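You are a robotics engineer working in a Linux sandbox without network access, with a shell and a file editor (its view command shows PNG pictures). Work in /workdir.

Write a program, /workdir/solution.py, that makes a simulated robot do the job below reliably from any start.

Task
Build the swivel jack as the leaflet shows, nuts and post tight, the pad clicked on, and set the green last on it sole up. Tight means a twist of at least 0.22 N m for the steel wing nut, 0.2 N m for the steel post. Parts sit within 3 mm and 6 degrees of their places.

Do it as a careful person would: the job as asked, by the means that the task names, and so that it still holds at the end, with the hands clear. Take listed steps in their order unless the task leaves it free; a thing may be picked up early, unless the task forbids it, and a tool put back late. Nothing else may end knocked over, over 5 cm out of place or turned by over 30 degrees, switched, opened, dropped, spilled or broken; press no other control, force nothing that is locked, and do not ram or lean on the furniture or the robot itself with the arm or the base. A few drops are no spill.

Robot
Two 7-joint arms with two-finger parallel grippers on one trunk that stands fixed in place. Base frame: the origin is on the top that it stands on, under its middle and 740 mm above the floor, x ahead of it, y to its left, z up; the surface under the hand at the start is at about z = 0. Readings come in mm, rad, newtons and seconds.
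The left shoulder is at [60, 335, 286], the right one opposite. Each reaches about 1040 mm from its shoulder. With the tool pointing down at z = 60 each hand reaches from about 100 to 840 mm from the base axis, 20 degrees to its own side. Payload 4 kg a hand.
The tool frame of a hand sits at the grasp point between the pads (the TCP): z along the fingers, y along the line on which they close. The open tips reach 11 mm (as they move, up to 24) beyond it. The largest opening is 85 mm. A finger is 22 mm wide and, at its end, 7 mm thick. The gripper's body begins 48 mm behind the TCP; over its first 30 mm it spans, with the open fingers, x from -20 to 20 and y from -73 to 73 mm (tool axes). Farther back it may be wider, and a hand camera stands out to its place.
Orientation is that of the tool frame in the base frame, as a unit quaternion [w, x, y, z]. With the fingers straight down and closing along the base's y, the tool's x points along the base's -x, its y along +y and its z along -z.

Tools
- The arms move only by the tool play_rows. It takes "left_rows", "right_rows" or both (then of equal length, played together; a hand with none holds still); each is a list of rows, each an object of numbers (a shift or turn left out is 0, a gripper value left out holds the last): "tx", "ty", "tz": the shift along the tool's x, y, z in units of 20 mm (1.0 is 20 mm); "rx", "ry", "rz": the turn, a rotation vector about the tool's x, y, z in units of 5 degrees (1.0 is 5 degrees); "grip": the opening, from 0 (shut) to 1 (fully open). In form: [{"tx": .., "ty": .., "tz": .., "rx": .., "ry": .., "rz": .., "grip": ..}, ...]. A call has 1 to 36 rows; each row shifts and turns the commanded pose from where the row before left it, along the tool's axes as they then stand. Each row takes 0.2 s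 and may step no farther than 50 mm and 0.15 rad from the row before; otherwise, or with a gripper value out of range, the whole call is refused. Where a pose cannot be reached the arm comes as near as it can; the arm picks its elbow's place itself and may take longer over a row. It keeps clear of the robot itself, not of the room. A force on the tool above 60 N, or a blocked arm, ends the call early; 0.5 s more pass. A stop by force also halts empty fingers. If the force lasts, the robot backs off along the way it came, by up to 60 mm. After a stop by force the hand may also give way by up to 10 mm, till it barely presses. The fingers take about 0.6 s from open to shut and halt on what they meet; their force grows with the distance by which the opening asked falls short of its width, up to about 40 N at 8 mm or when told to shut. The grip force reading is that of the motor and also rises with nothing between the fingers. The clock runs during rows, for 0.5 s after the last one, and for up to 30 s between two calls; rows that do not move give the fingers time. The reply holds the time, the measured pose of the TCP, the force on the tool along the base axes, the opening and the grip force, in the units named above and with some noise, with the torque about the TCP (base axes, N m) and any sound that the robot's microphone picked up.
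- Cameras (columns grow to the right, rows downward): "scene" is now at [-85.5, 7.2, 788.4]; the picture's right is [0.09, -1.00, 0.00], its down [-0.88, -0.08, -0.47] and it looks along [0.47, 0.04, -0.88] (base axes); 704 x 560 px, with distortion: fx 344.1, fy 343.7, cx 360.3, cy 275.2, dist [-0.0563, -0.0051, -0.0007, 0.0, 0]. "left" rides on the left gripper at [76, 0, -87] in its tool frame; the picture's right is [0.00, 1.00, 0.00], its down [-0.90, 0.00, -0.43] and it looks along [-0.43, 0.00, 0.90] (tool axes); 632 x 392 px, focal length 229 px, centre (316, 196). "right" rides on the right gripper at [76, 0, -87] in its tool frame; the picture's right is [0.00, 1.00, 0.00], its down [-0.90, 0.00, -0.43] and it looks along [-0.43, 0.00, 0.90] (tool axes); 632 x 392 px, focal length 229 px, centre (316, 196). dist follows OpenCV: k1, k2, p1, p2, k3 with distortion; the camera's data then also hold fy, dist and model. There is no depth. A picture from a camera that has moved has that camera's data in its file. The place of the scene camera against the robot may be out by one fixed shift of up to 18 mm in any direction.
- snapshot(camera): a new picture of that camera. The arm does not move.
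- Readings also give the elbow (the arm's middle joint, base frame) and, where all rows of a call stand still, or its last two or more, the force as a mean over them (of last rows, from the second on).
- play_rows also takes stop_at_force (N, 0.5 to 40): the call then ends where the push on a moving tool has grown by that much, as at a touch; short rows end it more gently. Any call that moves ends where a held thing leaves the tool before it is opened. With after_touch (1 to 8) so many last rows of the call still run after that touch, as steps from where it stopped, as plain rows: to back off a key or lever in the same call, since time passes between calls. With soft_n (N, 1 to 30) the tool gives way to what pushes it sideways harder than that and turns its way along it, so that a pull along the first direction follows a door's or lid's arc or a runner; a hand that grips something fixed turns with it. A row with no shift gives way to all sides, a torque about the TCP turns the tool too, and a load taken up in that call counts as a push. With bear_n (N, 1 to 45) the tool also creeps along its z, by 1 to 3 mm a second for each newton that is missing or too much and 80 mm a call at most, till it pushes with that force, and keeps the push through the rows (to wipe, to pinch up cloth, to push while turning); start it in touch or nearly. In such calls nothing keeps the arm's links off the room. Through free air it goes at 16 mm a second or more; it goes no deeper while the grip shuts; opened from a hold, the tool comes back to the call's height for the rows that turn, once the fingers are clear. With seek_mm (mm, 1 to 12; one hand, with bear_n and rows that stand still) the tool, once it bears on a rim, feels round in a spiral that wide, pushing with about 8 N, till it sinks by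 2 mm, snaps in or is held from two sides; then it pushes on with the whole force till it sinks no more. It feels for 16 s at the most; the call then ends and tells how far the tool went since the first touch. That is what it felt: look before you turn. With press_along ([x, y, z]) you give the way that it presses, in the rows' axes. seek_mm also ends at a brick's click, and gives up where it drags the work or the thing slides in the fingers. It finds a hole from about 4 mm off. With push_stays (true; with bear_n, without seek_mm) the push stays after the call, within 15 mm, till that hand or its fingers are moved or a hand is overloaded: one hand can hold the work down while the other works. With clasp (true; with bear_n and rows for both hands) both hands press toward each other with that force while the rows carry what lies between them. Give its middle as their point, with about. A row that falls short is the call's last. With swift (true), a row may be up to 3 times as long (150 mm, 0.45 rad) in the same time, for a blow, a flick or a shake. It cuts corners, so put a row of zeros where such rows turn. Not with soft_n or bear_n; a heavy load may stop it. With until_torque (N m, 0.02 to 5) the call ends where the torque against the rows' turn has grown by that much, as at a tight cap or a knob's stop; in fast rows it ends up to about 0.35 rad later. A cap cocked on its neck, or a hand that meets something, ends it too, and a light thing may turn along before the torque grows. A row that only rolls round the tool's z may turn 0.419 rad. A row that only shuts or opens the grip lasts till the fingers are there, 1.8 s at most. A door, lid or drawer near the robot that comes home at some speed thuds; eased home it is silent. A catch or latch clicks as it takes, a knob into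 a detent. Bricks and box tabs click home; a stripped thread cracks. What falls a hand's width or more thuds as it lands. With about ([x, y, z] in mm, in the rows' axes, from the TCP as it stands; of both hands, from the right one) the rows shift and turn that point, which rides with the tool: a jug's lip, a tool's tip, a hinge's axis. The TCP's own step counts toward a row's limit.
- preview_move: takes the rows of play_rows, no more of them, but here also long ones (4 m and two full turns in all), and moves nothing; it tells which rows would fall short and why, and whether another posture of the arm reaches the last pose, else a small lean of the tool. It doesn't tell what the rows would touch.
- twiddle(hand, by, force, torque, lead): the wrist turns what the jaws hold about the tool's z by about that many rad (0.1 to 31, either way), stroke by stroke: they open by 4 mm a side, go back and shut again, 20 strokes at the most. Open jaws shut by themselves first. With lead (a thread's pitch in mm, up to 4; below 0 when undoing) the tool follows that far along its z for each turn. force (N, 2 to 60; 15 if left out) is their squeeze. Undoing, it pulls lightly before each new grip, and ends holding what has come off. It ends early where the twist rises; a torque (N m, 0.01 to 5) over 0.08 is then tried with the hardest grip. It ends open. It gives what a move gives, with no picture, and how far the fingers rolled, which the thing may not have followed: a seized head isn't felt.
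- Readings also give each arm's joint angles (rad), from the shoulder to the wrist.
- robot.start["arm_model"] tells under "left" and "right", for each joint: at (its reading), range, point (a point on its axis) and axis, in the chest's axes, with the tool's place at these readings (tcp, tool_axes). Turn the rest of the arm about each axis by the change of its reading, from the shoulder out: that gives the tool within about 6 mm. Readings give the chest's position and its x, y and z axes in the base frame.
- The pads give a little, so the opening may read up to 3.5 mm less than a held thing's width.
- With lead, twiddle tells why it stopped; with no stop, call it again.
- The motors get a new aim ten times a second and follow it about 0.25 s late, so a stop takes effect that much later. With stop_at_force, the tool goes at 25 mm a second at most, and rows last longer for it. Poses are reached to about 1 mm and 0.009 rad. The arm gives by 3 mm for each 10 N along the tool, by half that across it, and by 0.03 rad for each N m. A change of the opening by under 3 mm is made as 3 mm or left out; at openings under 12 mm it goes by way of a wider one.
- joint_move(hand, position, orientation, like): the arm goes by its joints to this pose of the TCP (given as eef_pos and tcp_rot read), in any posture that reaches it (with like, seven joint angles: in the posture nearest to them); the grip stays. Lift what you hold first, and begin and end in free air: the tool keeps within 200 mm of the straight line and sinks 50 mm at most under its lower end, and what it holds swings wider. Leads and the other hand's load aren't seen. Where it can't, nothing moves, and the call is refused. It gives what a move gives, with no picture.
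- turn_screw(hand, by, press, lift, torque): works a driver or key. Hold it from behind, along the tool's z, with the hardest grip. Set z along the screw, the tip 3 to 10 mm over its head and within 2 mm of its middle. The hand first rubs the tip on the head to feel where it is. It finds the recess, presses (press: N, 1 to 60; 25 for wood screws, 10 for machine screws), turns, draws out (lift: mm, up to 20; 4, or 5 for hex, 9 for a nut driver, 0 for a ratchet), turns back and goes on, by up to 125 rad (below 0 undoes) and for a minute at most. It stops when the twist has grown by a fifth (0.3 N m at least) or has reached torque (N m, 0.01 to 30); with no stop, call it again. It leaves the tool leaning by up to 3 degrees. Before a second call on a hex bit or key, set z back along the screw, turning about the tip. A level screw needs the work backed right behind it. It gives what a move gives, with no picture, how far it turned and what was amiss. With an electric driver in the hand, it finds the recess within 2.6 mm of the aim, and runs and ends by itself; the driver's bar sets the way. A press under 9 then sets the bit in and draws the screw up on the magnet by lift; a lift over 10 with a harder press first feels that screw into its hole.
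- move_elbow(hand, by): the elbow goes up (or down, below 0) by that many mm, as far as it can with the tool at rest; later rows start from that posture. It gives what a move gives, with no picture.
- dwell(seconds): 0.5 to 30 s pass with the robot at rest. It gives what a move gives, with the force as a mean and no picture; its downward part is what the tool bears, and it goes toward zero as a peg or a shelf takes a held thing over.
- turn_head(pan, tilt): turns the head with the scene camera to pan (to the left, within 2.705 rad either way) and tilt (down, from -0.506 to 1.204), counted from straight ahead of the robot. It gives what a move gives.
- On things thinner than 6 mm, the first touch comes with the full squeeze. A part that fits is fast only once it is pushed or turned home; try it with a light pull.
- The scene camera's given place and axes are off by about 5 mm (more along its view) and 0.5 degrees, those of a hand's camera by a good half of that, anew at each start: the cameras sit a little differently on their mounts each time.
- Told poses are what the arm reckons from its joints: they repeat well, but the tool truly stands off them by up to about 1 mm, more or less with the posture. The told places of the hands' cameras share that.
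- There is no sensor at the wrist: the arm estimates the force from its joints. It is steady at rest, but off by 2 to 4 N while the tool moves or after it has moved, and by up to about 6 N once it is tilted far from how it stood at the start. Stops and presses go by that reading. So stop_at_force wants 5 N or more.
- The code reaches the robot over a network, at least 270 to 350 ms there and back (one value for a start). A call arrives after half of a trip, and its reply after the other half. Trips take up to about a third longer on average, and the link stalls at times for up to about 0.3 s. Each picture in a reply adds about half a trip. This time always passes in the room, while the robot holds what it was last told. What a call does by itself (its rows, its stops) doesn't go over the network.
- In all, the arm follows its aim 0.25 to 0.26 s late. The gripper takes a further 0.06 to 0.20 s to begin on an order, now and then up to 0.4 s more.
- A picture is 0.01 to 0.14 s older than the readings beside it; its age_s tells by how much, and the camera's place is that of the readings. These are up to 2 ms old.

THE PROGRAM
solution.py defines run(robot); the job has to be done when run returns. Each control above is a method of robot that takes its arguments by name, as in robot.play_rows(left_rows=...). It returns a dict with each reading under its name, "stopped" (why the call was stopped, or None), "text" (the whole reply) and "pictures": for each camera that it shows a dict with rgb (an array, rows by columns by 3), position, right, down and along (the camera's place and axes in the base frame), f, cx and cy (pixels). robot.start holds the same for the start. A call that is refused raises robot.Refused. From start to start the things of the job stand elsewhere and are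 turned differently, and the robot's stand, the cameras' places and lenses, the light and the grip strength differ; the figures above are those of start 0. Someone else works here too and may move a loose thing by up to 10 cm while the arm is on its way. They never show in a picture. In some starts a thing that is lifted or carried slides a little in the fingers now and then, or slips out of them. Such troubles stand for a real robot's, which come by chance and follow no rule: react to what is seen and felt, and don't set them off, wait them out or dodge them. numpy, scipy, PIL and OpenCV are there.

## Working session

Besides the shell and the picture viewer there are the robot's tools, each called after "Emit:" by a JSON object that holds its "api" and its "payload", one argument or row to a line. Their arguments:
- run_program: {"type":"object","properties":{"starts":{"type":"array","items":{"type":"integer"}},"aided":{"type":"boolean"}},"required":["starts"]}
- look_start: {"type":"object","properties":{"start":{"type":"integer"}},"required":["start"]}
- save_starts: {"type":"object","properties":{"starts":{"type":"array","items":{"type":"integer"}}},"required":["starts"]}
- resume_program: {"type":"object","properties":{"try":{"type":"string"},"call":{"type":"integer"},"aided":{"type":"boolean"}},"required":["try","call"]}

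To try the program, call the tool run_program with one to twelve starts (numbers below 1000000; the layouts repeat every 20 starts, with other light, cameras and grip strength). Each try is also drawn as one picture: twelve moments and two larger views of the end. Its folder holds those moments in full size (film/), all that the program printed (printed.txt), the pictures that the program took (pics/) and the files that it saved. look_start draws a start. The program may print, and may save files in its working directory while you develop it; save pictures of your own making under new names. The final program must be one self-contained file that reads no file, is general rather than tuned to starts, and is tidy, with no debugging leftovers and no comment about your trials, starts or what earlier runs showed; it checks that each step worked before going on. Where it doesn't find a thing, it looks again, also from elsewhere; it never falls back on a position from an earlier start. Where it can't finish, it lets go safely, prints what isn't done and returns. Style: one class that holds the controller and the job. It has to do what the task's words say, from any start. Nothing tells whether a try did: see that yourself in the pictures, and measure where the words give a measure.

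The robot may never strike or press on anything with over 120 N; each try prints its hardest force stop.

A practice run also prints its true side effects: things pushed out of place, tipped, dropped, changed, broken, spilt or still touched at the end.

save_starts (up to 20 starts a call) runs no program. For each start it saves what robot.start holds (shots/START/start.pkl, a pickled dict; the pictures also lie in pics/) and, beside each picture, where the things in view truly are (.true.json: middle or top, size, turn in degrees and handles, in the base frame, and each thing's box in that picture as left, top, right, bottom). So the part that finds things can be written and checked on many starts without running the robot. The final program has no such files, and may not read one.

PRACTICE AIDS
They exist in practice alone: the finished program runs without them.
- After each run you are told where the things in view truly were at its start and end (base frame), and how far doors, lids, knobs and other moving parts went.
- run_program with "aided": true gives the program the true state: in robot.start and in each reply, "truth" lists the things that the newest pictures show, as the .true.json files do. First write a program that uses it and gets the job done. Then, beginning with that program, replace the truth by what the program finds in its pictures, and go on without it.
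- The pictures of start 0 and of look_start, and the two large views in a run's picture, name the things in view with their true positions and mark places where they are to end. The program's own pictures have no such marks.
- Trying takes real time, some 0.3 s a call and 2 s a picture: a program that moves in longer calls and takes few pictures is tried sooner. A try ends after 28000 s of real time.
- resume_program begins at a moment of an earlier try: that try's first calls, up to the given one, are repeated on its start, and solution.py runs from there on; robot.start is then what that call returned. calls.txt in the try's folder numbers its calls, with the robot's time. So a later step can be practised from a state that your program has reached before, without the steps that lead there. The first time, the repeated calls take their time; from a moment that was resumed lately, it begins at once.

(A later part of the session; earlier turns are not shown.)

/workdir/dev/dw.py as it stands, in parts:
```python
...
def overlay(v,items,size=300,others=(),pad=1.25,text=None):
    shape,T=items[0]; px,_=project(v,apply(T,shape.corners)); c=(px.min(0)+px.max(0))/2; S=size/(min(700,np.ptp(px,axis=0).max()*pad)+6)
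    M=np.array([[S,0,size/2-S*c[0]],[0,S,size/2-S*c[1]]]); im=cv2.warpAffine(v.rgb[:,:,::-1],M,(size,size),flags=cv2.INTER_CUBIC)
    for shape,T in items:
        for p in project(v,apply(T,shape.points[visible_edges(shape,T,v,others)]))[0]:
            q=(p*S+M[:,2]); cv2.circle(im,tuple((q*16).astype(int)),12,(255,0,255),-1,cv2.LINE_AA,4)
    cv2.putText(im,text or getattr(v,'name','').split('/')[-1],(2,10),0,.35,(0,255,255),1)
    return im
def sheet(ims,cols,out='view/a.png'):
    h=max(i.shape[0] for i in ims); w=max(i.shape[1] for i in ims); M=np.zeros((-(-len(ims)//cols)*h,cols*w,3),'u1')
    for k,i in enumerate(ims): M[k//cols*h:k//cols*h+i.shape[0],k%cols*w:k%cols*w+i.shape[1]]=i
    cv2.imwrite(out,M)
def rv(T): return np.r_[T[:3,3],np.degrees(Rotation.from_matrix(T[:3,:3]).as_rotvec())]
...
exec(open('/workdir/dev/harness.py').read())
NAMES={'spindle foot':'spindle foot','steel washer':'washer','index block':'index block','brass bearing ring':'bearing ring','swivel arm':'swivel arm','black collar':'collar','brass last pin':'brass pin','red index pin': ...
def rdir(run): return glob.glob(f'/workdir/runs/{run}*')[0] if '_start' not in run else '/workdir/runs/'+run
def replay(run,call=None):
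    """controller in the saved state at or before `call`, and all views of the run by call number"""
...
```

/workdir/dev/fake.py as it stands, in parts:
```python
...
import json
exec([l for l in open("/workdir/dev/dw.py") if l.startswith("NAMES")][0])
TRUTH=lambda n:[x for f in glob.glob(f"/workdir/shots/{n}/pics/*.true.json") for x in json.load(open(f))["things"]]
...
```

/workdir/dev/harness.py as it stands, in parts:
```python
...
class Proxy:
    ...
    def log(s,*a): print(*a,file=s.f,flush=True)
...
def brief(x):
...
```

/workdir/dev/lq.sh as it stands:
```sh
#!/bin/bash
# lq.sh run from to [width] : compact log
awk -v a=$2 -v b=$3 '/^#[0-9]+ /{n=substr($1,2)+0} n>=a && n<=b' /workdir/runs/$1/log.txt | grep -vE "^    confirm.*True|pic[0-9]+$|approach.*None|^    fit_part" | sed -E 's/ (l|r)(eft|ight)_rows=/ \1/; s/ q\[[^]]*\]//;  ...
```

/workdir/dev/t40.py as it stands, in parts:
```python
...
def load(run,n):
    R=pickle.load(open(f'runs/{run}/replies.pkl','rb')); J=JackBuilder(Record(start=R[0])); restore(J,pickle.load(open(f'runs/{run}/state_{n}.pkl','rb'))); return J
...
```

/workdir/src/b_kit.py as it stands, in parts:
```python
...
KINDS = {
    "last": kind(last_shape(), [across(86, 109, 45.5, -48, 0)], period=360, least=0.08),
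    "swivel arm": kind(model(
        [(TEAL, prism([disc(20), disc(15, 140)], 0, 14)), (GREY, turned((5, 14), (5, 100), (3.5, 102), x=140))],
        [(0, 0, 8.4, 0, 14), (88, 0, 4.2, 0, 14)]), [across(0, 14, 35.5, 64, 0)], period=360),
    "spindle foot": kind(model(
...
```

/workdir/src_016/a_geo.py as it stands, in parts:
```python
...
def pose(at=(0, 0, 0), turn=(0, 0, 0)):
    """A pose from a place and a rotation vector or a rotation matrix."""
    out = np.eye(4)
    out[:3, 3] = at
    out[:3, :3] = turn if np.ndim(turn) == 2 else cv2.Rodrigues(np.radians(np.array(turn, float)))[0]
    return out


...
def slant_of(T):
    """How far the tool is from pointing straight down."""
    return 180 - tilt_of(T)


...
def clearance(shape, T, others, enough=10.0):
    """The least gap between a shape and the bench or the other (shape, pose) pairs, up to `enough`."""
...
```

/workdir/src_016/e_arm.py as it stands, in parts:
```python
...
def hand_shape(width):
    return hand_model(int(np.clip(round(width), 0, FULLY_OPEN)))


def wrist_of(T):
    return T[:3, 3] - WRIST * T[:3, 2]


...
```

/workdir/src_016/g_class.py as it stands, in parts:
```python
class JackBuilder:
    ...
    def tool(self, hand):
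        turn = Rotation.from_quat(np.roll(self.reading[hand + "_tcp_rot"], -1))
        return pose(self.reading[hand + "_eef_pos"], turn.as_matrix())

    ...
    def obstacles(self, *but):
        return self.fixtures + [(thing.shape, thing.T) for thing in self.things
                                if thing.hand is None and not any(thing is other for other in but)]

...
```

```bash
cd /workdir && dev/lq.sh 017_start27 122 262 150 | grep -vE "^#[0-9]+ t[0-9]+ [lr][0-9]+ p.*w8[45]\.[0-9] $|refit|regard" | head -110
```

```text
#122 t219 l8 p[249.7,183.4,100.3] F[0.8,-0.8,-0.2] Mz-0.07 w22.0 
#125 t225 l14 p[248.4,179.9,100.1] F[1.4,0.1,1.2] Mz-0.07 w22.0 
#128 t230 l14 p[249.0,182.1,100.2] F[1.2,0.9,1.0] Mz0.02 w22.0 
 pinpoint moved [-0.1 0.2 0. ] share(tool) [0.9 -0.3 -0.2] sup0.46
#129 t231 l3 p[249.9,183.0,68.5] F[0.2,-0.2,0.9] Mz-0.09 w22.0 
#130 t233 l6 sf=6 p[249.3,182.2,62.2] F[0.9,-0.5,0.2] Mz0.0 w22.0 
 lower h=10.0 of 13 off(tool) [-2.5 0.6]
#131 t234 l1 p[250.1,183.2,62.5] F[1.1,-1.0,0.5] Mz-0.02 w22.0 
 start_in left . [249.7 182.8 52.2 -179. 0.7 18.8] -> True 
#132 t236 l1 p[249.8,182.8,62.4] F[1.2,-0.6,0.3] Mz-0.03 w31.6 
#133 t237 l3 p[249.9,182.9,110.0] F[1.0,-0.6,-0.1] Mz0.06 w31.6 
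 seated <washer [247.8 182.5 33.7 -0.5] s0.55> left [247.3 182.1 33.7 -0.5] -> True 
===== fit_part washer done at call 134 t 237.2
 pinpoint moved [0.2 0.2 -0. ] share(tool) [0. 0.3 -0. ] sup0.59
 approach <washer [323.8 484.1 19.9 1.3] s0.54> . -> <plan left c1.9 at[323.9 484.6 45. ] lean0 slant0 open40> 
#144 t254 l14 sf=9 p[323.6,484.3,44.7] F[0.5,-1.3,1.0] Mz0.04 w39.6 
#145 t255 l1 p[323.3,484.3,44.8] F[0.6,-0.7,1.5] Mz0.06 w20.4 
 held washer w20.4 in_hand [0.4 0.7 22.8] seems [-1. 0. -0.2] turn -0.3
#147 t258 l3 p[323.8,484.0,84.4] F[0.8,0.9,0.0] Mz0.09 w20.4 
 take -> True 
#149 t261 l7 p[353.0,184.0,107.1] F[0.1,-0.5,0.5] Mz-0.18 w20.4 
#152 t266 l14 p[354.9,183.4,106.6] F[0.6,-0.1,0.8] Mz0.12 w20.4 
#155 t271 l14 p[353.1,182.2,107.0] F[1.4,0.1,0.7] Mz-0.08 w20.4 
 pinpoint moved [0.2 ] share(tool) [0. 0.3 0. ] sup0.47
#156 t273 l3 p[354.1,181.9,74.5] F[0.8,0.2,0.8] Mz-0.11 w20.4 
#157 t275 l6 sf=6 p[353.8,181.6,71.5] F[0.9,0.5,0.7] Mz-0.13 w20.4 r6 FORCE
 lower h=12.9 of 13 off(tool) [-0. 0.8]
#158 t276 l1 p[353.6,181.4,75.9] F[1.0,-0.2,0.5] Mz-0.17 w20.4 
#159 t277 l1 p[355.1,182.1,75.1] F[0.7,-0.4,0.6] Mz-0.19 w20.4 
#160 t279 l6 sf=6 p[355.1,182.6,69.3] F[0.9,-0.7,0.3] Mz-0.12 w20.4 
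 lower h=10.7 of 13 off(tool) [-0.1 0.2]
 start_in left . [353.6 182.4 58.6 178.5 23.4 -0. ] -> True 
#161 t280 l1 p[355.2,182.6,69.4] F[0.9,-0.8,0.4] Mz-0.11 w29.3 
#162 t282 l3 p[355.1,182.8,116.8] F[0.7,-1.1,1.0] Mz-0.01 w29.3 
 seated <washer [354.2 181.8 33.8 -0.1] s0.54> left [354.2 181.8 33.8 -0.1] -> True 
===== fit_part washer done at call 163 t 282.0
 approach <wing nut [258.5 -51. 20.1 91.9 13.4 42.6] s0.28> . -> <plan left c6.3 at[268.7 -65.2 34.7] lean90 slant0 open56> 
#168 t294 l15 sf=9 p[268.5,-64.4,34.9] F[1.3,0.2,-0.2] Mz0.08 w56.4 
#169 t296 l1 p[269.2,-64.6,35.9] F[0.9,-0.9,2.6] Mz0.04 w15.5 
#170 t298 l1 p[269.1,-64.7,34.9] F[0.6,-0.1,0.0] Mz0.09 w56.0 
 shun left [268.7 -65.2 34.7 160.1 -82.2 0. ] -> None 
#171 t300 l3 p[268.5,-64.1,94.8] F[0.3,0.7,0.7] Mz-0.01 w56.0 
 take -> False 
 approach <wing nut [164.6 -129.9 8.2 74.5 -77.9 -97.9] s0.38> . -> <plan left c6.5 at[148.3 -123.5 22.8] lean90 slant0 open56> 
#176 t312 l14 sf=9 p[147.8,-123.8,22.1] F[0.5,1.1,0.0] Mz0.04 w56.0 
#177 t314 l1 p[147.4,-123.8,24.4] F[-0.4,1.0,6.2] Mz-0.05 w4.1 
#178 t316 l1 p[147.6,-124.2,24.2] F[0.5,0.6,0.1] Mz-0.06 w56.0 
 shun left [148.3 -123.5 22.8 33.6 176.8 -0. ] -> None 
#179 t318 l3 p[148.4,-124.0,82.1] F[1.3,-0.1,0.6] Mz0.06 w56.0 
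 take -> False 
#181 t321 l11 p[159.6,-128.5,82.9] F[0.0,-0.1,0.3] Mz0.09 w0.0 
#182 t324 l3 p[159.3,-128.7,52.2] F[1.5,0.4,-0.6] Mz-0.04 w0.0 
#183 t326 l10 sf=6 p[159.5,-128.5,44.1] F[0.6,0.9,2.3] Mz-0.06 w0.0 r9 FORCE
 lower h=0.6 of 6 off(tool) [0.6 0.3]
#184 t330 l12 bear_n=7 p[105.2,-149.3,23.5] F[3.1,0.3,6.0] Mz0.01 w0.0 
#185 t331 l3 p[104.0,-148.1,82.3] F[-0.9,-0.5,-0.2] Mz-0.06 w0.0 
 nudge <wing nut [108.2 -150.5 8.2 74.5 -77.9 -97.9] s0.38> -> None 
#187 t337 l22 p[334.1,639.7,291.2] F[0.9,-0.6,0.4] Mz0.02 w0.0 
 spot -> None <wing nut [238.8 -38. 23.9 49.8 -130.5 -76.9] s0.26>
 spot -> None <wing nut [239.2 -38. 23.1 41.9 -123.9 -81.8] s0.22>
#215 t406 l29 p[237.1,-35.8,98.7] F[0.6,0.9,0.9] Mz-0.07 w0.0 
#216 t408 l3 p[237.3,-34.2,67.7] F[-0.9,-0.9,0.8] Mz-0.09 w0.0 
#217 t411 l11 sf=6 p[236.4,-35.8,55.1] F[1.2,-0.1,2.0] Mz0.06 w0.0 r11 FORCE
 lower h=-2.7 of 6 off(tool) [-0.2 -1.2]
#218 t414 l12 bear_n=7 p[281.9,-74.0,41.7] F[-0.1,0.4,1.0] Mz-0.08 w0.0 
#219 t416 l3 p[281.8,-72.9,102.5] F[0.2,1.2,0.7] Mz-0.1 w0.0 
 nudge <wing nut [285.2 -76.6 23.1 41.9 -123.9 -81.8] s0.22> -> None 
#221 t423 l29 p[332.7,639.7,290.8] F[0.9,0.0,0.0] Mz-0.04 w0.0 
 spot -> None <wing nut [248.8 -45. 11.9 63.1] s0.53>
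 confirm <post [194.9 -143. 12.7 -122.3 -6.5 122. ] s0.23> . -> False by [0. 0. 0.]
 spot -> None <wing nut [181. -135.9 0. 160.5] s0.35> <post [167.6 -176. 12.8 3.2 90. -3.2] s0.27>
 pinpoint moved [-0. -0. 0.] share(tool) [0.5 0.2 -0. ] sup0.50
 approach <wing nut [248.8 -45.1 11.9 63.1] s0.47> . -> <plan right c2.0 at[248.4 -44.7 46.6] lean0 slant0 open56> 
#234 t446 r14 sf=9 p[247.8,-45.2,46.1] F[1.3,-0.2,0.3] Mz0.16 w56.0 
#235 t448 r1 p[248.0,-45.0,46.5] F[1.2,-0.3,0.3] Mz0.17 w37.9 
 held wing nut w37.9 in_hand [0.3 -0.2 23.9] seems [1.5 0. -1.3] turn -0.5
#237 t450 r3 p[248.0,-44.8,86.0] F[0.6,-0.3,-0.5] Mz0.05 w37.9 
 take -> True 
#239 t456 r25 p[246.5,182.3,116.4] F[-0.1,-0.4,0.4] Mz0.05 w37.9 
#242 t461 r12 p[246.7,184.4,116.8] F[-1.0,-0.9,-0.6] Mz-0.04 w37.9 
#245 t465 r12 p[247.3,182.3,116.6] F[-1.2,-1.0,0.4] Mz0.0 w37.9 
 pinpoint moved [-0.2 0.1 -0. ] share(tool) [0.3 0.2 -0. ] sup0.38
#246 t466 r3 p[248.5,182.7,83.5] F[-0.8,0.2,0.6] Mz0.03 w37.9 
#247 t468 r7 sf=7 p[248.9,182.7,80.0] F[0.6,-0.6,0.0] Mz0.06 w37.9 r4 FORCE
 lower h=8.0 of 9 off(tool) [-0. -0.4]
#248 t474 r18 bear_n=5 p[247.9,183.1,79.4] F[-0.3,-1.2,4.4] Mz0.11 w37.9 
#249 t475 r1 p[247.9,183.1,79.4] F[-0.1,-0.2,1.0] Mz0.07 w37.9 
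#250 t476 r1 p[247.9,183.1,79.4] F[0.2,1.3,-3.6] Mz0.07 w37.9 
#251 t477 r1 p[247.9,183.0,79.5] F[0.4,2.4,-9.0] Mz0.07 w37.9 
#252 t478 r1 p[247.9,183.1,79.4] F[-0.5,-0.4,-3.9] Mz0.06 w37.9 
 holds_fast right -> True 
#253 t482 r10 p[248.5,184.0,79.5] F[-1.4,0.7,0.6] Mz0.04 w46.8 
#254 t486 move_elbow hand=right by=141.05485630982486 p[248.2,183.7,79.3] F[-0.3,-0.2,0.4] Mz0.03 w46.8 
#255 t487 r1 p[248.1,183.2,78.9] F[-1.2,-2.0,1.7] Mz0.03 w37.9 
#257 t491 r8 ut=0.7 p[248.5,182.7,78.4] F[0.9,-2.7,-0.1] Mz0.04 w37.9 
#258 t495 r10 p[249.1,182.8,79.6] F[0.0,0.1,-0.1] Mz0.05 w46.8 
#259 t496 r1 p[248.4,182.9,80.3] F[-1.7,-1.1,3.0] Mz0.01 w37.9 
#261 t500 r8 ut=0.7 p[247.9,183.0,79.9] F[-2.4,-3.4,0.7] Mz0.09 w37.9 
#262 t503 r10 p[249.1,183.5,79.7] F[-0.2,0.5,0.3] Mz-0.11 w46.8 
```

```bash
cd /workdir && grep -h "held wing nut" runs/017_start2[0-8]/log.txt | cut -c1-70 | sort | uniq -c | sort -k1nr | head -40; for n in 20 21 22 24; do grep -A14 "holds_fast.*True" runs/017_start$n/log.txt | grep until | head -2 | cut -c1-90; done; grep -n "across(" src/b_kit.py | head -20
```

```text
      1     held wing nut w36.6 in_hand [-6.3 -0.3 14.2] seems [-3.6 -0.2  3.4
      1     held wing nut w36.6 in_hand [-7.3 -0.  15.1] seems [0.1 0.  0. ] t
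      1     held wing nut w36.8 in_hand [-6.8  0.2 14. ] seems [ 0.7  0.  -0.8
      1     held wing nut w36.8 in_hand [-6.9  0.1 14.4] seems [ 0.2  0.  -0.2
      1     held wing nut w36.8 in_hand [-7.1 -0.2 14.6] seems [ 0.2 -0.  -0.2
      1     held wing nut w36.8 in_hand [-7.5  0.1 14.6] seems [ 0.7  0.  -0.7
      1     held wing nut w36.8 in_hand [-7.5 -0.2 15. ] seems [ 0.8  0.  -1. 
      1     held wing nut w37.0 in_hand [-7.  -0.2 14.3] seems [ 0.8  0.1 -0.8
      1     held wing nut w37.0 in_hand [-7.  -0.3 14.9] seems [-0.1 -0.   0.1
      1     held wing nut w37.6 in_hand [ 0.   0.  24.6] seems [ 1.7 -0.2  0.2
      1     held wing nut w37.6 in_hand [ 0.  -0.2 17.8] seems [ 0.6 -0.  -0.5
      1     held wing nut w37.6 in_hand [ 0.4 -0.4 17.3] seems [ 0.7 -0.  -1.4
      1     held wing nut w37.6 in_hand [ 0.6 -0.1 17.6] seems [ 0.6 -0.  -0.4
      1     held wing nut w37.6 in_hand [ 0.6 -0.5 17.2] seems [ 0.6 -0.  -1.5
      1     held wing nut w37.6 in_hand [-0.6 -0.4 17.8] seems [ 0.8  0.  -1.6
      1     held wing nut w37.7 in_hand [ 0.5  0.1 18. ] seems [ 1.1  0.  -1.2
      1     held wing nut w37.7 in_hand [-0.   0.4 17.7] seems [ 1.4  0.  -0.5
      1     held wing nut w37.7 in_hand [-0.1  0.6 17.7] seems [ 0.7  0.  -0.2
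      1     held wing nut w37.7 in_hand [-0.1 -0.  17.4] seems [ 0.3  0.  -0.6
      1     held wing nut w37.7 in_hand [-0.3  0.1 17.4] seems [ 1.1 -0.  -0.8
      1     held wing nut w37.8 in_hand [ 0.1 -0.1 17.5] seems [ 1.2  0.  -1.2
      1     held wing nut w37.8 in_hand [-0.2 -0.1 18.3] seems [ 1.5  0.  -2.8
      1     held wing nut w37.9 in_hand [ 0.3 -0.2 23.9] seems [ 1.5  0.  -1.3
      1     held wing nut w37.9 in_hand [ 0.5  0.4 18.5] seems [ 1.4  0.1 -1.4
      1     held wing nut w37.9 in_hand [ 3.6 -0.4 27.2] seems [ 0.7 -0.1 -1.3
      1     held wing nut w37.9 in_hand [-0.6 -0.3 18. ] seems [ 1.1 -0.  -1.5
      1     held wing nut w38.0 in_hand [ 1.3 -2.3 18. ] seems [-0.7 -0.1  1.1
      1     held wing nut w38.0 in_hand [ 3.1 -1.8 17.1] seems [-1.2 -0.1  1.8
      1     held wing nut w38.0 in_hand [-0.1 -0.2 17.8] seems [ 1.4 -0.  -1.7
      1     held wing nut w38.0 in_hand [-0.5 -0.2 17.7] seems [ 0.7  0.  -0.7
      1     held wing nut w38.0 in_hand [-0.6  0.1 18.1] seems [ 0.7  0.  -1.1
      1     held wing nut w38.0 in_hand [-5.1 -0.2 13.3] seems [ 0.   0.  -0.1
      1     held wing nut w38.0 in_hand [-7.4 -0.1 18. ] seems [-0.5 -0.   0.6
      1     held wing nut w38.1 in_hand [ 0.4 -0.5 23.9] seems [ 0.8 -0.1 -1.9
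      1     held wing nut w38.1 in_hand [-8.5  0.1 16.6] seems [ 0.5  0.  -0.6
#190 t361 c0  right_rows=8 until_torque=0.7 p[198.8, 132.9, 73.3] F[2.1, -3.0, 2.5] M[0.18
#194 t371 c0  right_rows=8 until_torque=0.7 p[198.2, 133.4, 72.7] F[0.8, 1.0, 0.4] M[0.13,
#170 t298 c0  right_rows=8 until_torque=0.7 p[197.6, 282.5, 72.7] F[1.6, -1.6, 0.3] M[-0.0
#174 t308 c0  right_rows=8 until_torque=0.7 p[197.7, 282.8, 73.3] F[0.6, -2.5, -0.8] M[0.1
#183 t322 c0  left_rows=8 until_torque=0.7 p[248.1, 183.1, 73.7] F[1.5, 0.4, 0.3] M[0.22, 
#187 t331 c0  left_rows=8 until_torque=0.7 p[247.7, 182.6, 73.9] F[-0.7, -1.5, 0.9] M[0.22
#204 t362 c0  right_rows=8 until_torque=0.7 p[198.4, 232.3, 72.9] F[-0.1, 0.5, 1.7] M[0.33
#208 t372 c0  right_rows=8 until_torque=0.7 p[198.5, 232.0, 73.3] F[-1.5, -0.3, 0.0] M[-0.
10:def across(low, high, width, x=0, yaw=None, depth=None, slant=57):
36:    return kind(shape, [across(0, height, 2 * outer)] + long * [end_to_end(outer, height)],
71:    "last": kind(last_shape(), [across(86, 109, 45.5, -48, 0)], period=360, least=0.08),
74:        [(0, 0, 8.4, 0, 14), (88, 0, 4.2, 0, 14)]), [across(0, 14, 35.5, 64, 0)], period=360),
79:        [(0, y, 4.5, 0, 10) for y in (-STUD, STUD)]), [across(0, 10, 52, 0, 90)], period=180),
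82:         (TEAL, turned((5.75, 16), (5.75, 22)))], [(0, 0, 5.5, 0, None)]), [across(11, 17, 36, depth=12)]),
83:    "pad": kind(model([(RED, turned((18, 0), (18, 12)))], [(0, 0, 5.5, 0, None)]), [across(0, 12, 36)]),
87:        [across(42, 52, 18), end_to_end(6, 52)], (LYING, UPRIGHT), least=0.1),
91:                      [across(22, 42, 10), end_to_end(5, 42)], (UPRIGHT, LYING), reversible=True),
95:        [across(2, 26, 24, 0, 90)], period=180, reversible=True),
99:                 [across(6, 28, 25.4), end_to_end(12.7, 28)], (UPRIGHT, LYING)),
104:        [across(14, 21, 38, 0, 90, depth=12, slant=9)], (*ON_WINGS, ON_HUB, UPRIGHT),
```

```bash
cd /workdir && cat > /tmp/t2.py <<'E'
exec(open('/workdir/dev/dw.py').read())
import re
ims=[]
for n in (20,21,23,26,27,28):
    run=f'017_start{n}'; L=open(f'runs/{run}/log.txt').read().split('\n'); J,V=replay(run,0); last=0
    for i,l in enumerate(L):
        m=re.match(r'#(\d+)',l)
        if m: last=int(m.group(1))
        if l.startswith('    take <wing nut') and 'False' in l:
            p=np.array(re.search(r'\[([^\]]*)\]',l).group(1).split(),float); T=pose(p[:3],p[3:])
            k=max(k for k in V if k<last); k2=min(k for k in V if k>last)
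            print(n,k,l[9:170].replace('  ',' '),[re.search(r' F(\[.*?\]).* (w[\d.]+)',x).groups() for x in L[i-5:i] if x.startswith('#') and ' w' in x][:2])
            ims.append(overlay(V[k],[(KINDS['wing nut'],T)],size=300,pad=2.5,text=f'{n} #{k}'))
sheet(ims,5)
E
python3 /tmp/t2.py
```

```text
20 130 <wing nut [ 179.7 -110.9  20.1 -12.7 115.3 113.2] s0.42> <plan right c5.9 at[181.6 -93.5 34.7] lean90 slant0 open56> -> False  [('[-0.1, 0.7, 2.2]', 'w55.9'), ('[0.7, -1.3, 3.1]', 'w0.0')]
21 222 <wing nut [ 280.3 -160.  20.3  91.8  6.8  36.3] s0.34> <plan right c6.8 at[ 288.4 -175.6  34.9] lean90 slant0 open56> -> False  [('[-0.3, -0.5, 2.0]', 'w56.4'), ('[1.0, -0.8, 6.5]', 'w15.6')]
21 251 <wing nut [ 335.5 -32.9  20.3  23.5 -101.  -87.8] s0.33> <plan right c6.1 at[323.1 -20.6 34.9] lean90 slant0 open56> -> False  [('[-0.2, -0.5, 0.5]', 'w56.4'), ('[-0.8, -1.8, 3.5]', 'w15.6')]
23 222 <wing nut [223.7 -88.8 20.3 91.1 -2.4 27.4] s0.32> <plan left c5.8 at[ 228.5 -105.6  34.9] lean90 slant0 open56> -> False  [('[0.2, -0.6, 0.2]', 'w56.3'), ('[-11.0, -4.1, 6.6]', 'w15.7')]
23 238 <wing nut [217.6 -94.6 23.1 102. -55.1 45.3] s0.29> <plan right c1.6 at[ 219.8 -114.4  35.5] lean114 slant3 open56> -> False  [('[-0.7, -0.7, -0.6]', 'w56.0'), ('[-6.8, -0.6, 3.1]', 'w3.5')]
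26 127 <wing nut [ 346. -265.4  20.3  83.6 -39.5 -39.5] s0.23> <plan left c6.8 at[ 332.5 -276.5  34.8] lean90 slant0 open56> -> False  [('[-0.4, 2.5, 0.5]', 'w56.0'), ('[-1.8, 1.9, 13.4]', 'w18.7')]
27 166 <wing nut [258.5 -51.  20.1 91.9 13.4 42.6] s0.28> <plan left c6.3 at[268.7 -65.2 34.7] lean90 slant0 open56> -> False  [('[1.3, 0.2, -0.2]', 'w56.4'), ('[0.9, -0.9, 2.6]', 'w15.5')]
27 174 <wing nut [ 164.6 -129.9  8.2  74.5 -77.9 -97.9] s0.38> <plan left c6.5 at[ 148.3 -123.5  22.8] lean90 slant0 open56> -> False  [('[0.5, 1.1, 0.0]', 'w56.0'), ('[-0.4, 1.0, 6.2]', 'w4.1')]
28 117 <wing nut [ 182.8 -161.5  20.1 -22.5 117.6 118.5] s0.40> <plan left c8.7 at[ 182. -144.  34.7] lean90 slant0 open56> -> False  [('[1.5, -1.0, 0.9]', 'w56.4'), ('[2.1, -0.7, 3.5]', 'w0.0')]
```

View /workdir/view/a.png

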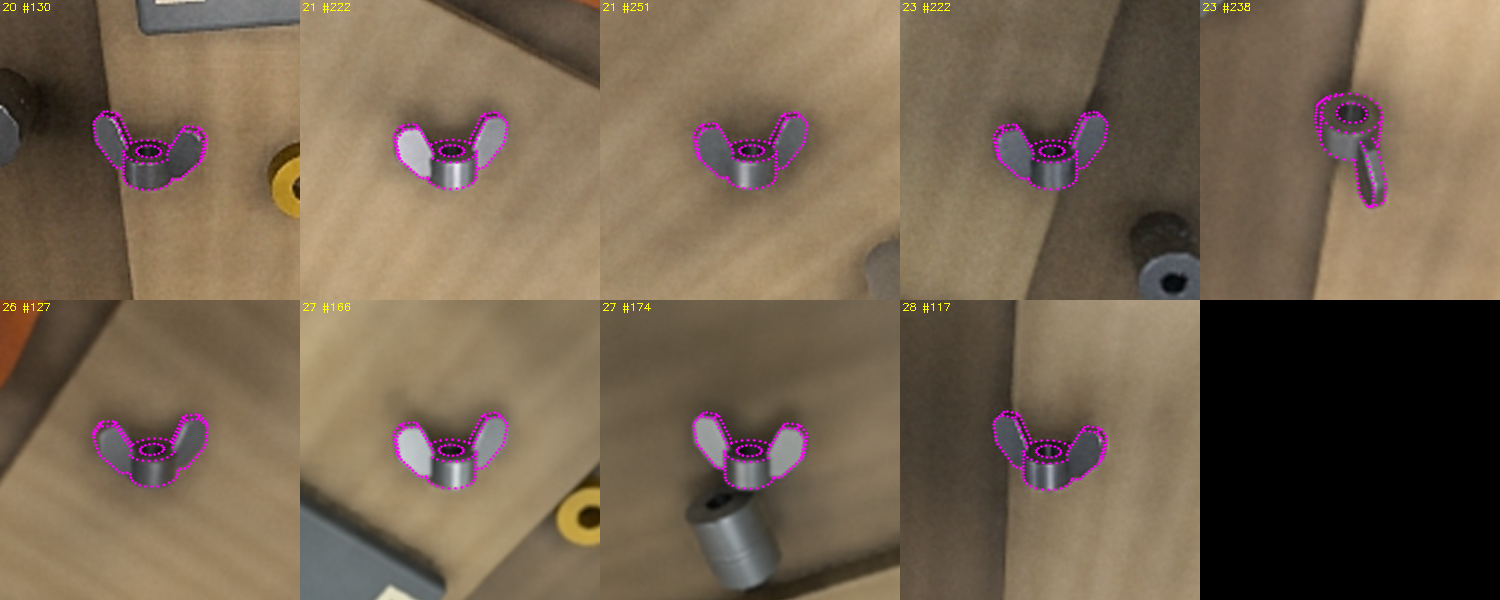

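```bash
cd /workdir && dev/lq.sh 017_start28 117 400 150 | grep -E "nudge|spot|approach|take|bear_n=7|shun|=====|confirm" | head -50; grep -c preview_move runs/017_start28/log.txt; grep -h "nudge" runs/017_start2[1567]/log.txt | cut -c1-90
```

```text
 approach <wing nut [182.8 -161.5 20.1 -22.5 117.6 118.5] s0.40> . -> <plan left c8.7 at[182. -144. 34.7] lean90 slant0 open56> 
 shun left [182. -144. 34.7 -124.3 -130.2 -0. ] -> None 
 take -> False 
#130 t232 r20 bear_n=7 p[142.6,92.6,25.6] F[-2.1,-4.7,10.2] Mz-0.19 w0.0 
 nudge <wing nut [133.7 97.4 8.2 80.5 47.8 47.8] s0.30> -> None 
 spot -> None <wing nut [118.8 0.7 8.2 70.2 59. 33. ] s0.63>
 spot -> None <wing nut [118.7 -1.9 8.2 70.4 58.7 32.6] s0.34>
#142 t264 r20 bear_n=7 p[143.8,93.2,25.5] F[-0.5,-3.5,6.6] Mz0.1 w0.0 
 nudge <wing nut [136.1 96.6 8.2 70.4 58.7 32.6] s0.34> -> None 
 spot -> None <wing nut [122.3 -0.7 8.2 72.1 56. 29.5] s0.21>
 spot -> None <wing nut [122.8 -7.6 8.2 79.3 50.6 50.6] s0.35>
#165 t320 l20 bear_n=7 p[129.5,-19.5,41.3] F[0.7,-2.6,0.0] Mz-0.02 w0.0 stops so far: 1 r3 the arm was blocked (hand on something outside)
 nudge <wing nut [105.4 -106.1 8.2 79.3 50.6 50.6] s0.35> -> None 
 spot -> None <wing nut [186.2 -176.7 11.9 99.1] s0.53> <wing nut [123.7 -8.4 8.2 79.5 50.1 50.1] s0.32>
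 approach <wing nut [185. -176.1 11.9 99.3] s0.28> . -> <plan right c1.5 at[187.2 -175.7 40. ] lean12 slant12 open56> 
 take -> True 
 approach <wing nut [355.5 -126.6 11.9 89.4] s0.28> . -> <plan right c1.7 at[355.4 -127.1 40.2] lean0 slant0 open56> 
 take -> True 
===== fit_part wing nut done at call 275 t 573.2
 spot -> None <brass pin [440.6 -77.7 11.9 -0.1] s0.35>
 spot -> None <wing nut [120.2 -6.3 8.2 78.9 51.6 51.6] s0.39>
 spot -> None <wing nut [123. -7.8 8.2 79.2 50.9 50.9] s0.38>
#293 t623 l20 bear_n=7 p[112.5,-110.0,25.5] F[0.8,6.3,7.9] Mz-0.18 w0.0 stops so far: 1
 nudge <wing nut [105.6 -106.3 8.2 79.2 50.9 50.9] s0.38> -> None 
 spot -> None <wing nut [117.4 -10.2 8.2 87.5 45.3 71.3] s0.44>
 spot -> None <wing nut [116.8 -9.2 8.2 87.8 43.9 70.1] s0.36>
#313 t681 l20 bear_n=7 p[110.0,-108.1,25.4] F[3.6,3.0,6.9] Mz0.06 w0.0 stops so far: 1
 nudge <wing nut [99.5 -107.7 8.2 87.8 43.9 70.1] s0.36> -> None 
 spot -> None <wing nut [114.7 -20. 8.2 87.6 44.9 71. ] s0.45>
 spot -> None <wing nut [114.3 -19.3 8.2 87.7 44.2 70.4] s0.36>
#331 t728 l20 bear_n=7 p[108.2,-117.5,25.6] F[2.5,5.1,8.3] Mz-0.09 w0.0 stops so far: 1
 nudge <wing nut [97. -117.8 8.2 87.7 44.2 70.4] s0.36> -> None 
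 spot -> None <wing nut [111.1 -32.8 8.2 87.7 44.4 70.5] s0.42>
 spot -> None <wing nut [110.7 -32.1 8.2 88. 43.1 69.4] s0.37>
#349 t780 l20 bear_n=7 p[136.4,-129.9,25.5] F[0.8,2.1,5.7] Mz-0.05 w0.0 stops so far: 1
 nudge <wing nut [128.1 -130.6 8.2 88. 43.1 69.4] s0.37> -> None 
 spot -> None <wing nut [112.2 -43.9 8.2 88.6 40.7 67.3] s0.38>
 spot -> None <wing nut [111.2 -43.7 8.2 88.6 40.4 67.1] s0.36>
#365 t827 l20 bear_n=7 p[103.7,-139.8,25.4] F[2.8,5.1,8.2] Mz-0.06 w0.0 stops so far: 1
 nudge <wing nut [93.8 -142.2 8.2 88.6 40.4 67.1] s0.36> -> None 
 spot -> None <wing nut [108.4 -58.5 8.2 88.9 39.2 66. ] s0.41>
 spot -> None <wing nut [108. -58.4 8.2 89. 38.7 65.6] s0.36>
#382 t878 l20 bear_n=7 p[95.0,-156.8,23.6] F[3.2,3.3,7.6] Mz0.02 w0.0 stops so far: 1
 nudge <wing nut [90.6 -156.9 8.2 89. 38.7 65.6] s0.36> -> None 
1
    nudge <wing nut [329.  -31.8  24.5 110.2  56.9  33.2] s0.32> -> None 
    nudge <wing nut [146.5 -14.3   8.2   1.5 126.6 126.6] s0.62> -> None 
    nudge <wing nut [ 340.8 -235.8   20.3   83.6  -39.5  -39.5] s0.23> -> None 
    nudge <wing nut [184.5   8.7   8.3  85.1 -34.6 -34.6] s0.43> -> None 
    nudge <wing nut [188.6  -1.7  11.6 108.3 -46.5 -31.6] s0.25> -> None 
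    nudge <wing nut [ 108.2 -150.5    8.2   74.5  -77.9  -97.9] s0.38> -> None 
    nudge <wing nut [ 285.2  -76.6   23.1   41.9 -123.9  -81.8] s0.22> -> None 
```

```bash
cd /workdir && cat > /tmp/t3.py <<'E'
exec(open('/workdir/dev/dw.py').read())
J,V=replay('017_start28',1000)
ks=sorted(V); print(ks[-20:])
sheet([cv2.putText(V[k].rgb[:,:,::-1].copy(),V[k].name,(5,15),0,.5,(0,255,255)) for k in (ks[-1],ks[-3])],2)
for t in J.things: print(brief(t))
E
python3 /tmp/t3.py
```

```text
[183, 193, 197, 202, 206, 209, 275, 279, 282, 285, 302, 305, 319, 323, 337, 341, 355, 358, 371, 375]
<bed [248.4 108.9  14.    0.   -0.  -90. ] s1.00>
<last [452.7 507.2  11.9   0.   -0.   62.3] s0.30>
<swivel arm [449.3 118.4  11.9   0.   -0.  115.7] s0.50>
<spindle foot [248.5 179.   24.   -0.   -0.   90.2] s0.41>
<saddle [ 472.6 -220.3   11.9    0.    -0.    -1.3] s0.28>
<index pin [ 396.2   29.6   21.   120.9   12.7 -120.9] s0.40>
<pad [ 359.8 -219.6   13.9   -3.7    5.1    7. ] s0.30>
<spacer [ 252.5 -294.4   11.9    0.     0.     3.6] s0.60>
<bearing ring [  17.7 -196.8   -0.     0.    -0.     2.6] s0.46>
<spacer [ 296.4 -171.2   11.9    0.    -0.     3.1] s0.37>
<sleeve [ 420.  -283.4   11.9    0.    -0.     3.7] s0.49>
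<washer [302.  178.5  34.   -0.    0.   -0.2] s0.46>
<post [303.8 -56.7  11.9  -0.    0.    4.8] s0.36>
<washer [194.7 179.   34.    0.   -0.  -15. ] s0.43>
<index block [248.3  90.6  24.    0.   -0.   90. ] s0.46>
<collar [159.5 -75.3   7.4  -1.8 -26.7  -3.7] s0.30>
<wing nut [ 194.7  177.8   38.     0.    -0.  -127. ] s0.28>
<brass pin [440.6 -77.7  11.9  -0.   -0.   -0.1] s0.35>
```

View /workdir/view/a.png

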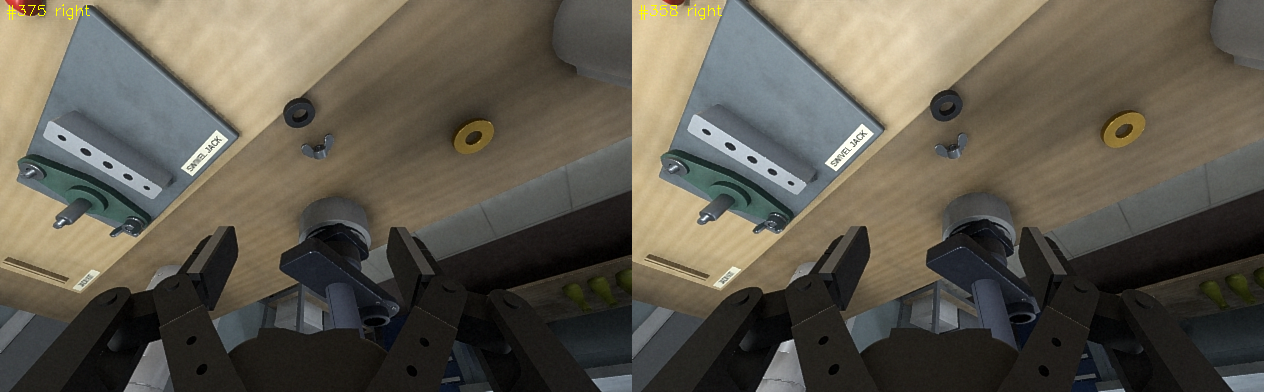

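```bash
cd /workdir && grep -E "^#16[2-6] " runs/017_start28/log.txt | cut -c1-330; cat > /tmp/t3.py <<'E'
exec(open('/workdir/dev/dw.py').read())
J,V=replay('017_start28',165)
R=pickle.load(open('runs/017_start28/replies.pkl','rb'))
J.reading=R[165]; T=J.tool('left'); print(rv(T),slant_of(T),R[165]['left_elbow'],wrist_of(T))
for k,(s,P) in enumerate(J.obstacles()):
    c=clearance(hand_shape(0),T,[(s,P)],25)
    if c<16: print(k,rv(P),c)
E
python3 /tmp/t3.py; grep -h "blocked" runs/017_*/log.txt | cut -c1-60,200-400; n=$(grep "===== fit_part pad" runs/017_start24/log.txt | awk '{print $7}'); dev/lq.sh 017_start24 $n $((n+62)) 150 | grep -v "^ refit\|confirm"
```

```text
#162 t315 c0  left_rows=21 p[129.9, -13.6, 81.5] F[2.4, -0.9, -0.1] M[0.05, 0.38, 0.06] w0.0 g29.6 q[2.0, 0.8, 1.0, 2.0, -0.7, 1.1, 0.5] 
#163 t316 c0  left_rows=3 p[128.9, -13.7, 51.6] F[1.8, -1.9, 0.5] M[0.15, 0.32, 0.0] w0.0 g29.8 q[1.9, 0.8, 0.9, 2.0, -0.8, 1.0, 0.5] 
#164 t319 c0  left_rows=10 stop_at_force=6 p[129.6, -14.4, 42.9] F[1.4, -2.7, 1.6] M[0.44, 0.37, 0.0] w0.0 g29.5 q[1.9, 0.8, 0.9, 2.0, -0.8, 1.0, 0.5] stopped in row 8 (left hand): FORCE
#165 t320 c0  left_rows=20 bear_n=7 p[129.5, -19.5, 41.3] F[0.7, -2.6, 0.0] M[0.45, 0.22, -0.02] w0.0 g29.7 q[1.9, 0.8, 0.9, 2.0, -0.8, 1.0, 0.5] stops so far: 1 stopped in row 3 (left hand): the arm was blocked (hand on something outside); the commanded pose is now the measured one
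#166 t322 c0  left_rows=3 p[129.5, -19.8, 101.6] F[2.3, -1.5, -1.1] M[0.2, 0.52, -0.05] w0.0 g30.1 q[2.0, 0.7, 1.0, 1.9, -0.6, 1.1, 0.4] stops so far: 1
[ 129.5  -19.5   41.3 -150.3   86.6   15.7] 11.87075047094794 [-30.9, 32.1, 569.1] [161.8 -74.4 344.2]
0 [0. 0. 0. 0. 0. 0.] 4.95839636913766
1 [250.9 113.3  11.9   0.    0.  -90. ] 15.486078760071976
2 [250.9 113.3  11.9   0.    0.  -90. ] 15.486078760071976
3 [250.9 113.3  11.9   0.    0.  -90. ] 15.486078760071976
4 [250.9 113.3  11.9   0.    0.  -90. ] 15.486078760071976
5 [250.9 113.3  11.9   0.    0.  -90. ] 15.486078760071976
6 [250.5 113.2  13.6   0.    0.  -89.9] 15.486078760071976
7 [452.7 507.2  11.9   0.   -0.   62.3] 15.486078760071976
8 [449.3 118.4  11.9   0.   -0.  115.7] 15.486078760071976
9 [250.4 183.3  23.6  -0.   -0.   90.2] 15.486078760071976
10 [ 472.6 -220.3   11.9    0.    -0.    -1.3] 15.486078760071976
11 [ 396.2   29.6   21.   120.9   12.7 -120.9] 15.486078760071976
12 [ 359.5 -221.9   11.9    0.    -0.     5.3] 15.486078760071976
13 [ 252.5 -294.4   11.9    0.     0.     3.6] 15.486078760071976
14 [  17.7 -196.8   -0.     0.    -0.     2.6] 15.486078760071976
15 [ 293.8 -171.7   11.9    0.     0.     1.3] 15.486078760071976
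16 [ 420.  -283.4   11.9    0.    -0.     3.7] 15.486078760071976
17 [303.9 182.8  33.6  -0.    0.   -0.1] 15.486078760071976
18 [ 187.4 -155.9   20.2    5.4 -124.7 -124.7] 15.486078760071976
19 [303.8 -56.7  11.9  -0.    0.    4.8] 15.486078760071976
20 [196.6 183.2  33.6   0.    0.  -14.9] 15.486078760071976
21 [116.3  -1.1   8.2  80.5  47.8  47.8] 3.1242213087927624
22 [250.3  94.9  23.6   0.   -0.   90. ] 15.486078760071976
23 [158.8 -71.5  13.6  17.2  -9.1  -3.2] 15.486078760071976
#165 t320 c0  left_rows=20 bear_n=7 p[129.5, -19.5, 41.3] F[ was blocked (hand on something outside); the commanded pose is now the measured one
 seated <pad [252.3 92.3 158.1 -0.1] s0.53> right [251.6 92.1 158.1 -0.1] -> True 
 click_on <pad [252.3 92.3 158.1 -0.1] s0.53> right [251.6 92.1 158.1 -0.1] -> True 
===== fit_part pad done at call 645 t 1317.7
#647 t1324 r17 p[333.0,-639.9,284.9] F[-0.4,-1.7,-1.1] Mz-0.04 w50.6 
#649 t1327 l6 p[407.7,475.8,181.7] F[1.2,-1.0,0.5] Mz-0.1 w85.1 
 approach <last [409.2 426.4 12. -88.9] s0.24> . -> <plan left c9.9 at[408.3 474.5 116.3] lean0 slant0 open63.5> 
#652 t1333 l15 sf=9 p[408.4,474.9,116.1] F[0.4,-1.9,0.9] Mz0.03 w63.4 
#653 t1335 l1 p[408.4,473.9,116.5] F[0.2,-1.3,1.1] Mz-0.11 w45.4 
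 held last w45.4 in_hand [-46.9 0.5 49.7] seems [2.3 0. 1. ] turn 1.7
#655 t1338 l3 p[408.0,474.4,156.7] F[-0.1,-2.4,-1.9] Mz-0.28 w45.4 
 take -> True 
#657 t1346 l36 p[451.4,138.9,299.5] F[2.6,0.3,-2.2] Mz-0.4 w45.4 
#658 t1347 l2 p[452.5,139.1,299.5] F[1.2,1.2,-2.3] Mz-0.24 w45.4 
#661 t1356 r30 p[443.0,-34.4,291.8] F[-0.8,-2.1,0.7] Mz0.33 w85.1 
#663 t1361 r16 sf=10 p[436.8,44.8,297.7] F[0.8,-4.3,-1.0] Mz0.56 w85.1 
#664 t1363 r1 p[436.5,44.4,298.1] F[-1.1,-3.0,2.6] Mz0.24 w65.9 
 held last w65.9 in_hand [-28.3 -1. 41.2] seems [1. 0.3 -1.1] turn 1.2
#666 t1365 l1 p[452.0,139.1,300.3] F[1.8,0.7,1.0] Mz-0.23 w84.8 
#667 t1367 l4 p[453.2,209.5,299.6] F[0.8,0.0,1.6] Mz-0.16 w84.8 
 held last w65.9 in_hand [-28.9 -0.4 41.8] seems [1.4 0.2 -1.4] turn 0.9
#671 t1374 l26 p[334.7,640.0,289.2] F[2.1,-0.9,0.5] Mz-0.04 w84.8 
 hand_over <plan left c9.9 at[408.3 474.5 116.3] lean0 slant0 open63.5> . -> [250.7 166.3 209.1 127.1 -127.4 0. ] 
#672 t1378 move_elbow hand=right by=247.02329501868024 p[436.4,45.2,296.5] F[-0.4,-0.9,0.2] Mz0.32 w65.9 
#674 t1388 r36 p[251.6,195.5,262.3] F[-1.9,-1.2,0.5] Mz-0.04 w65.6 
 regard last SLID [-0.7 0.7 -2.1] turn -1.0 sup 0.22
#677 t1397 l34 p[275.7,376.3,198.8] F[0.6,-0.9,1.5] Mz-0.04 w84.8 
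#680 t1405 l34 p[335.3,639.6,290.8] F[1.6,-2.5,0.5] Mz0.12 w84.8 
#681 t1407 r3 p[249.6,196.6,226.7] F[-0.5,-1.0,0.0] Mz0.24 w65.6 
#682 t1410 r12 sf=9 p[250.0,195.6,219.4] F[-1.3,-1.4,-0.2] Mz0.07 w65.6 r10 FORCE
 lower h=24.6 of 28 off(tool) [-0.8 -0.6]
#683 t1411 r1 p[250.8,196.7,220.9] F[-1.0,-2.1,0.4] Mz-0.01 w65.6 
#684 t1415 r3 bear_n=14 seek_mm=4 p[252.0,185.3,212.7] F[-0.7,-2.9,1.2] Mz0.02 w65.6 the right tool went since the first touch: [1.0,-10.8,-6.5] r3 it
#685 t1416 r1 p[251.8,185.3,212.9] F[-0.3,-1.8,0.9] Mz0.02 w65.6 
#686 t1433 r3 bear_n=14 seek_mm=6 p[247.6,190.1,213.3] F[0.3,-8.5,10.7] Mz0.04 w65.6 the right tool went since the first touch: [-4.7,4.0,0.6]
 slide_in right . [250.4 196.7 194.8 -126.9 -126.4 -0.7] -> False 
#687 t1436 r9 p[247.3,191.4,249.0] F[-1.3,-3.8,-0.9] Mz-0.08 w65.6 
 shun right [250.4 196.7 194.8 -126.9 -126.4 -0.7] -> None 
#689 t1438 r1 p[249.8,197.7,255.7] F[-1.2,-1.6,0.6] Mz-0.02 w65.6 
 regard last still [0.4 -0.1 -0.7] turn 0.7 sup 0.15
#692 t1446 l34 p[276.3,377.2,198.2] F[1.2,-1.4,2.2] Mz-0.19 w84.8 
#695 t1455 l34 p[334.6,640.0,289.8] F[1.4,-1.3,1.0] Mz0.01 w84.8 
#696 t1457 r3 p[251.2,197.0,224.4] F[-0.2,-1.5,-0.4] Mz0.25 w65.6 
#697 t1460 r11 sf=9 p[250.1,197.2,214.8] F[-0.2,-1.8,0.1] Mz0.14 w65.6 r10 FORCE
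 lower h=20.0 of 28 off(tool) [0.6 -0.5]
#698 t1460 r1 p[250.0,197.3,215.2] F[0.4,0.0,0.8] Mz0.1 w65.6 
#699 t1478 r3 bear_n=14 seek_mm=4 p[254.0,199.0,214.8] F[-3.6,-2.7,5.4] Mz0.11 w65.6 the right tool went since the first touch: [3.8,0.8,-0.1]
#700 t1479 r1 p[254.9,199.2,215.0] F[-3.0,-3.8,3.5] Mz0.04 w65.6 
#701 t1497 r3 bear_n=14 seek_mm=6 p[259.1,200.0,214.6] F[-3.0,-4.0,10.4] Mz0.17 w65.3 the right tool went since the first touch: [4.1,0.9,-0.5]
 slide_in right . [250.5 197. 194.8 -126.9 -126.5 -0.7] -> False 
#702 t1499 r9 p[259.8,200.3,249.5] F[-0.7,-0.7,0.3] Mz-0.14 w65.3 
 shun right [250.5 197. 194.8 -126.9 -126.5 -0.7] -> None 
#704 t1501 r2 p[250.4,197.1,256.3] F[-0.2,-1.1,0.1] Mz-0.03 w65.3 
 regard last still [-0.1 0.1 -0.6] turn 1.2 sup 0.15
#707 t1510 l34 p[274.7,377.2,198.7] F[-0.7,-0.9,1.0] Mz-0.04 w84.8 
```

```bash
cd /workdir && cat > /tmp/t3.py <<'E'
exec(open('/workdir/dev/dw.py').read())
J,V=replay('017_start24',650)
ks=[k for k in sorted(V) if 655<k<696]; print(ks)
for k in ks:
    t=[x for x in V[k].reading.get('truth',[]) if x['name']=='green last']; print(k,V[k].hand,rv(V[k].tool),[(x['centre'],x.get('tilt'),x.get('yaw',x.get('turn'))) for x in t])
R=pickle.load(open('runs/017_start24/replies.pkl','rb'))
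for k in ks: print(k,[{a:b for a,b in x.items() if a not in('name','box','size')} for x in R[k].get('truth',[]) if x['name']=='green last'])
sheet([cv2.putText(V[k].rgb[:,:,::-1].copy(),V[k].name,(5,15),0,.5,(0,255,255)) for k in ks if k in (668,669,675,678,690,693)],3)
E
python3 /tmp/t3.py
```

```text
[659, 662, 665, 668, 669, 675, 678, 690, 693]
659 left [452.5 139.1 299.5  89.8  -0.5  -0.3] [([407.0, 85.0, 299.0], 90, -177.0)]
662 right [443.  -34.4 291.8 -88.5  -4.2   1.1] [([407.0, 85.0, 299.0], 90, -177.0)]
665 right [436.5  44.4 298.1 -89.8  -2.8   2.2] [([407.0, 86.0, 299.0], 90, -177.0)]
668 left [453.2 209.5 299.6  89.8  -0.4  -0.4] [([407.0, 86.0, 297.0], 90, -177.0)]
669 right [436.6  44.5 296.7 -90.1  -2.8   2.2] [([407.0, 86.0, 297.0], 90, -177.0)]
675 right [ 251.6  195.5  262.3 -127.7 -126.6    0.2] [([251.0, 166.0, 221.0], 178, -91.0)]
678 left [ 275.7  376.3  198.8   87.4 -104.3   40.9] [([251.0, 166.0, 221.0], 178, -91.0)]
690 right [ 249.8  197.7  255.7 -127.1 -126.4   -0.2] [([249.0, 177.0, 212.0], 167, -90.0)]
693 left [ 276.3  377.2  198.2   87.7 -104.1   41. ] [([249.0, 177.0, 212.0], 167, -90.0)]
659 [{'centre': [407.0, 85.0, 299.0], 'yaw': -177.0, 'tilt': 90, 'foot_top_z': [258.0, 341.0]}]
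662 [{'centre': [407.0, 85.0, 299.0], 'yaw': -177.0, 'tilt': 90, 'foot_top_z': [258.0, 341.0]}]
665 [{'centre': [407.0, 86.0, 299.0], 'yaw': -177.0, 'tilt': 90, 'foot_top_z': [257.0, 340.0]}]
668 [{'centre': [407.0, 86.0, 297.0], 'yaw': -177.0, 'tilt': 90, 'foot_top_z': [255.0, 339.0]}]
669 [{'centre': [407.0, 86.0, 297.0], 'yaw': -177.0, 'tilt': 90, 'foot_top_z': [255.0, 339.0]}]
675 [{'centre': [251.0, 166.0, 221.0], 'yaw': -91.0, 'tilt': 178, 'foot_top_z': [164.0, 278.0]}]
678 [{'centre': [251.0, 166.0, 221.0], 'yaw': -91.0, 'tilt': 178, 'foot_top_z': [164.0, 278.0]}]
690 [{'centre': [249.0, 177.0, 212.0], 'yaw': -90.0, 'tilt': 167, 'foot_top_z': [134.0, 290.0]}]
693 [{'centre': [249.0, 177.0, 212.0], 'yaw': -90.0, 'tilt': 167, 'foot_top_z': [134.0, 290.0]}]
```

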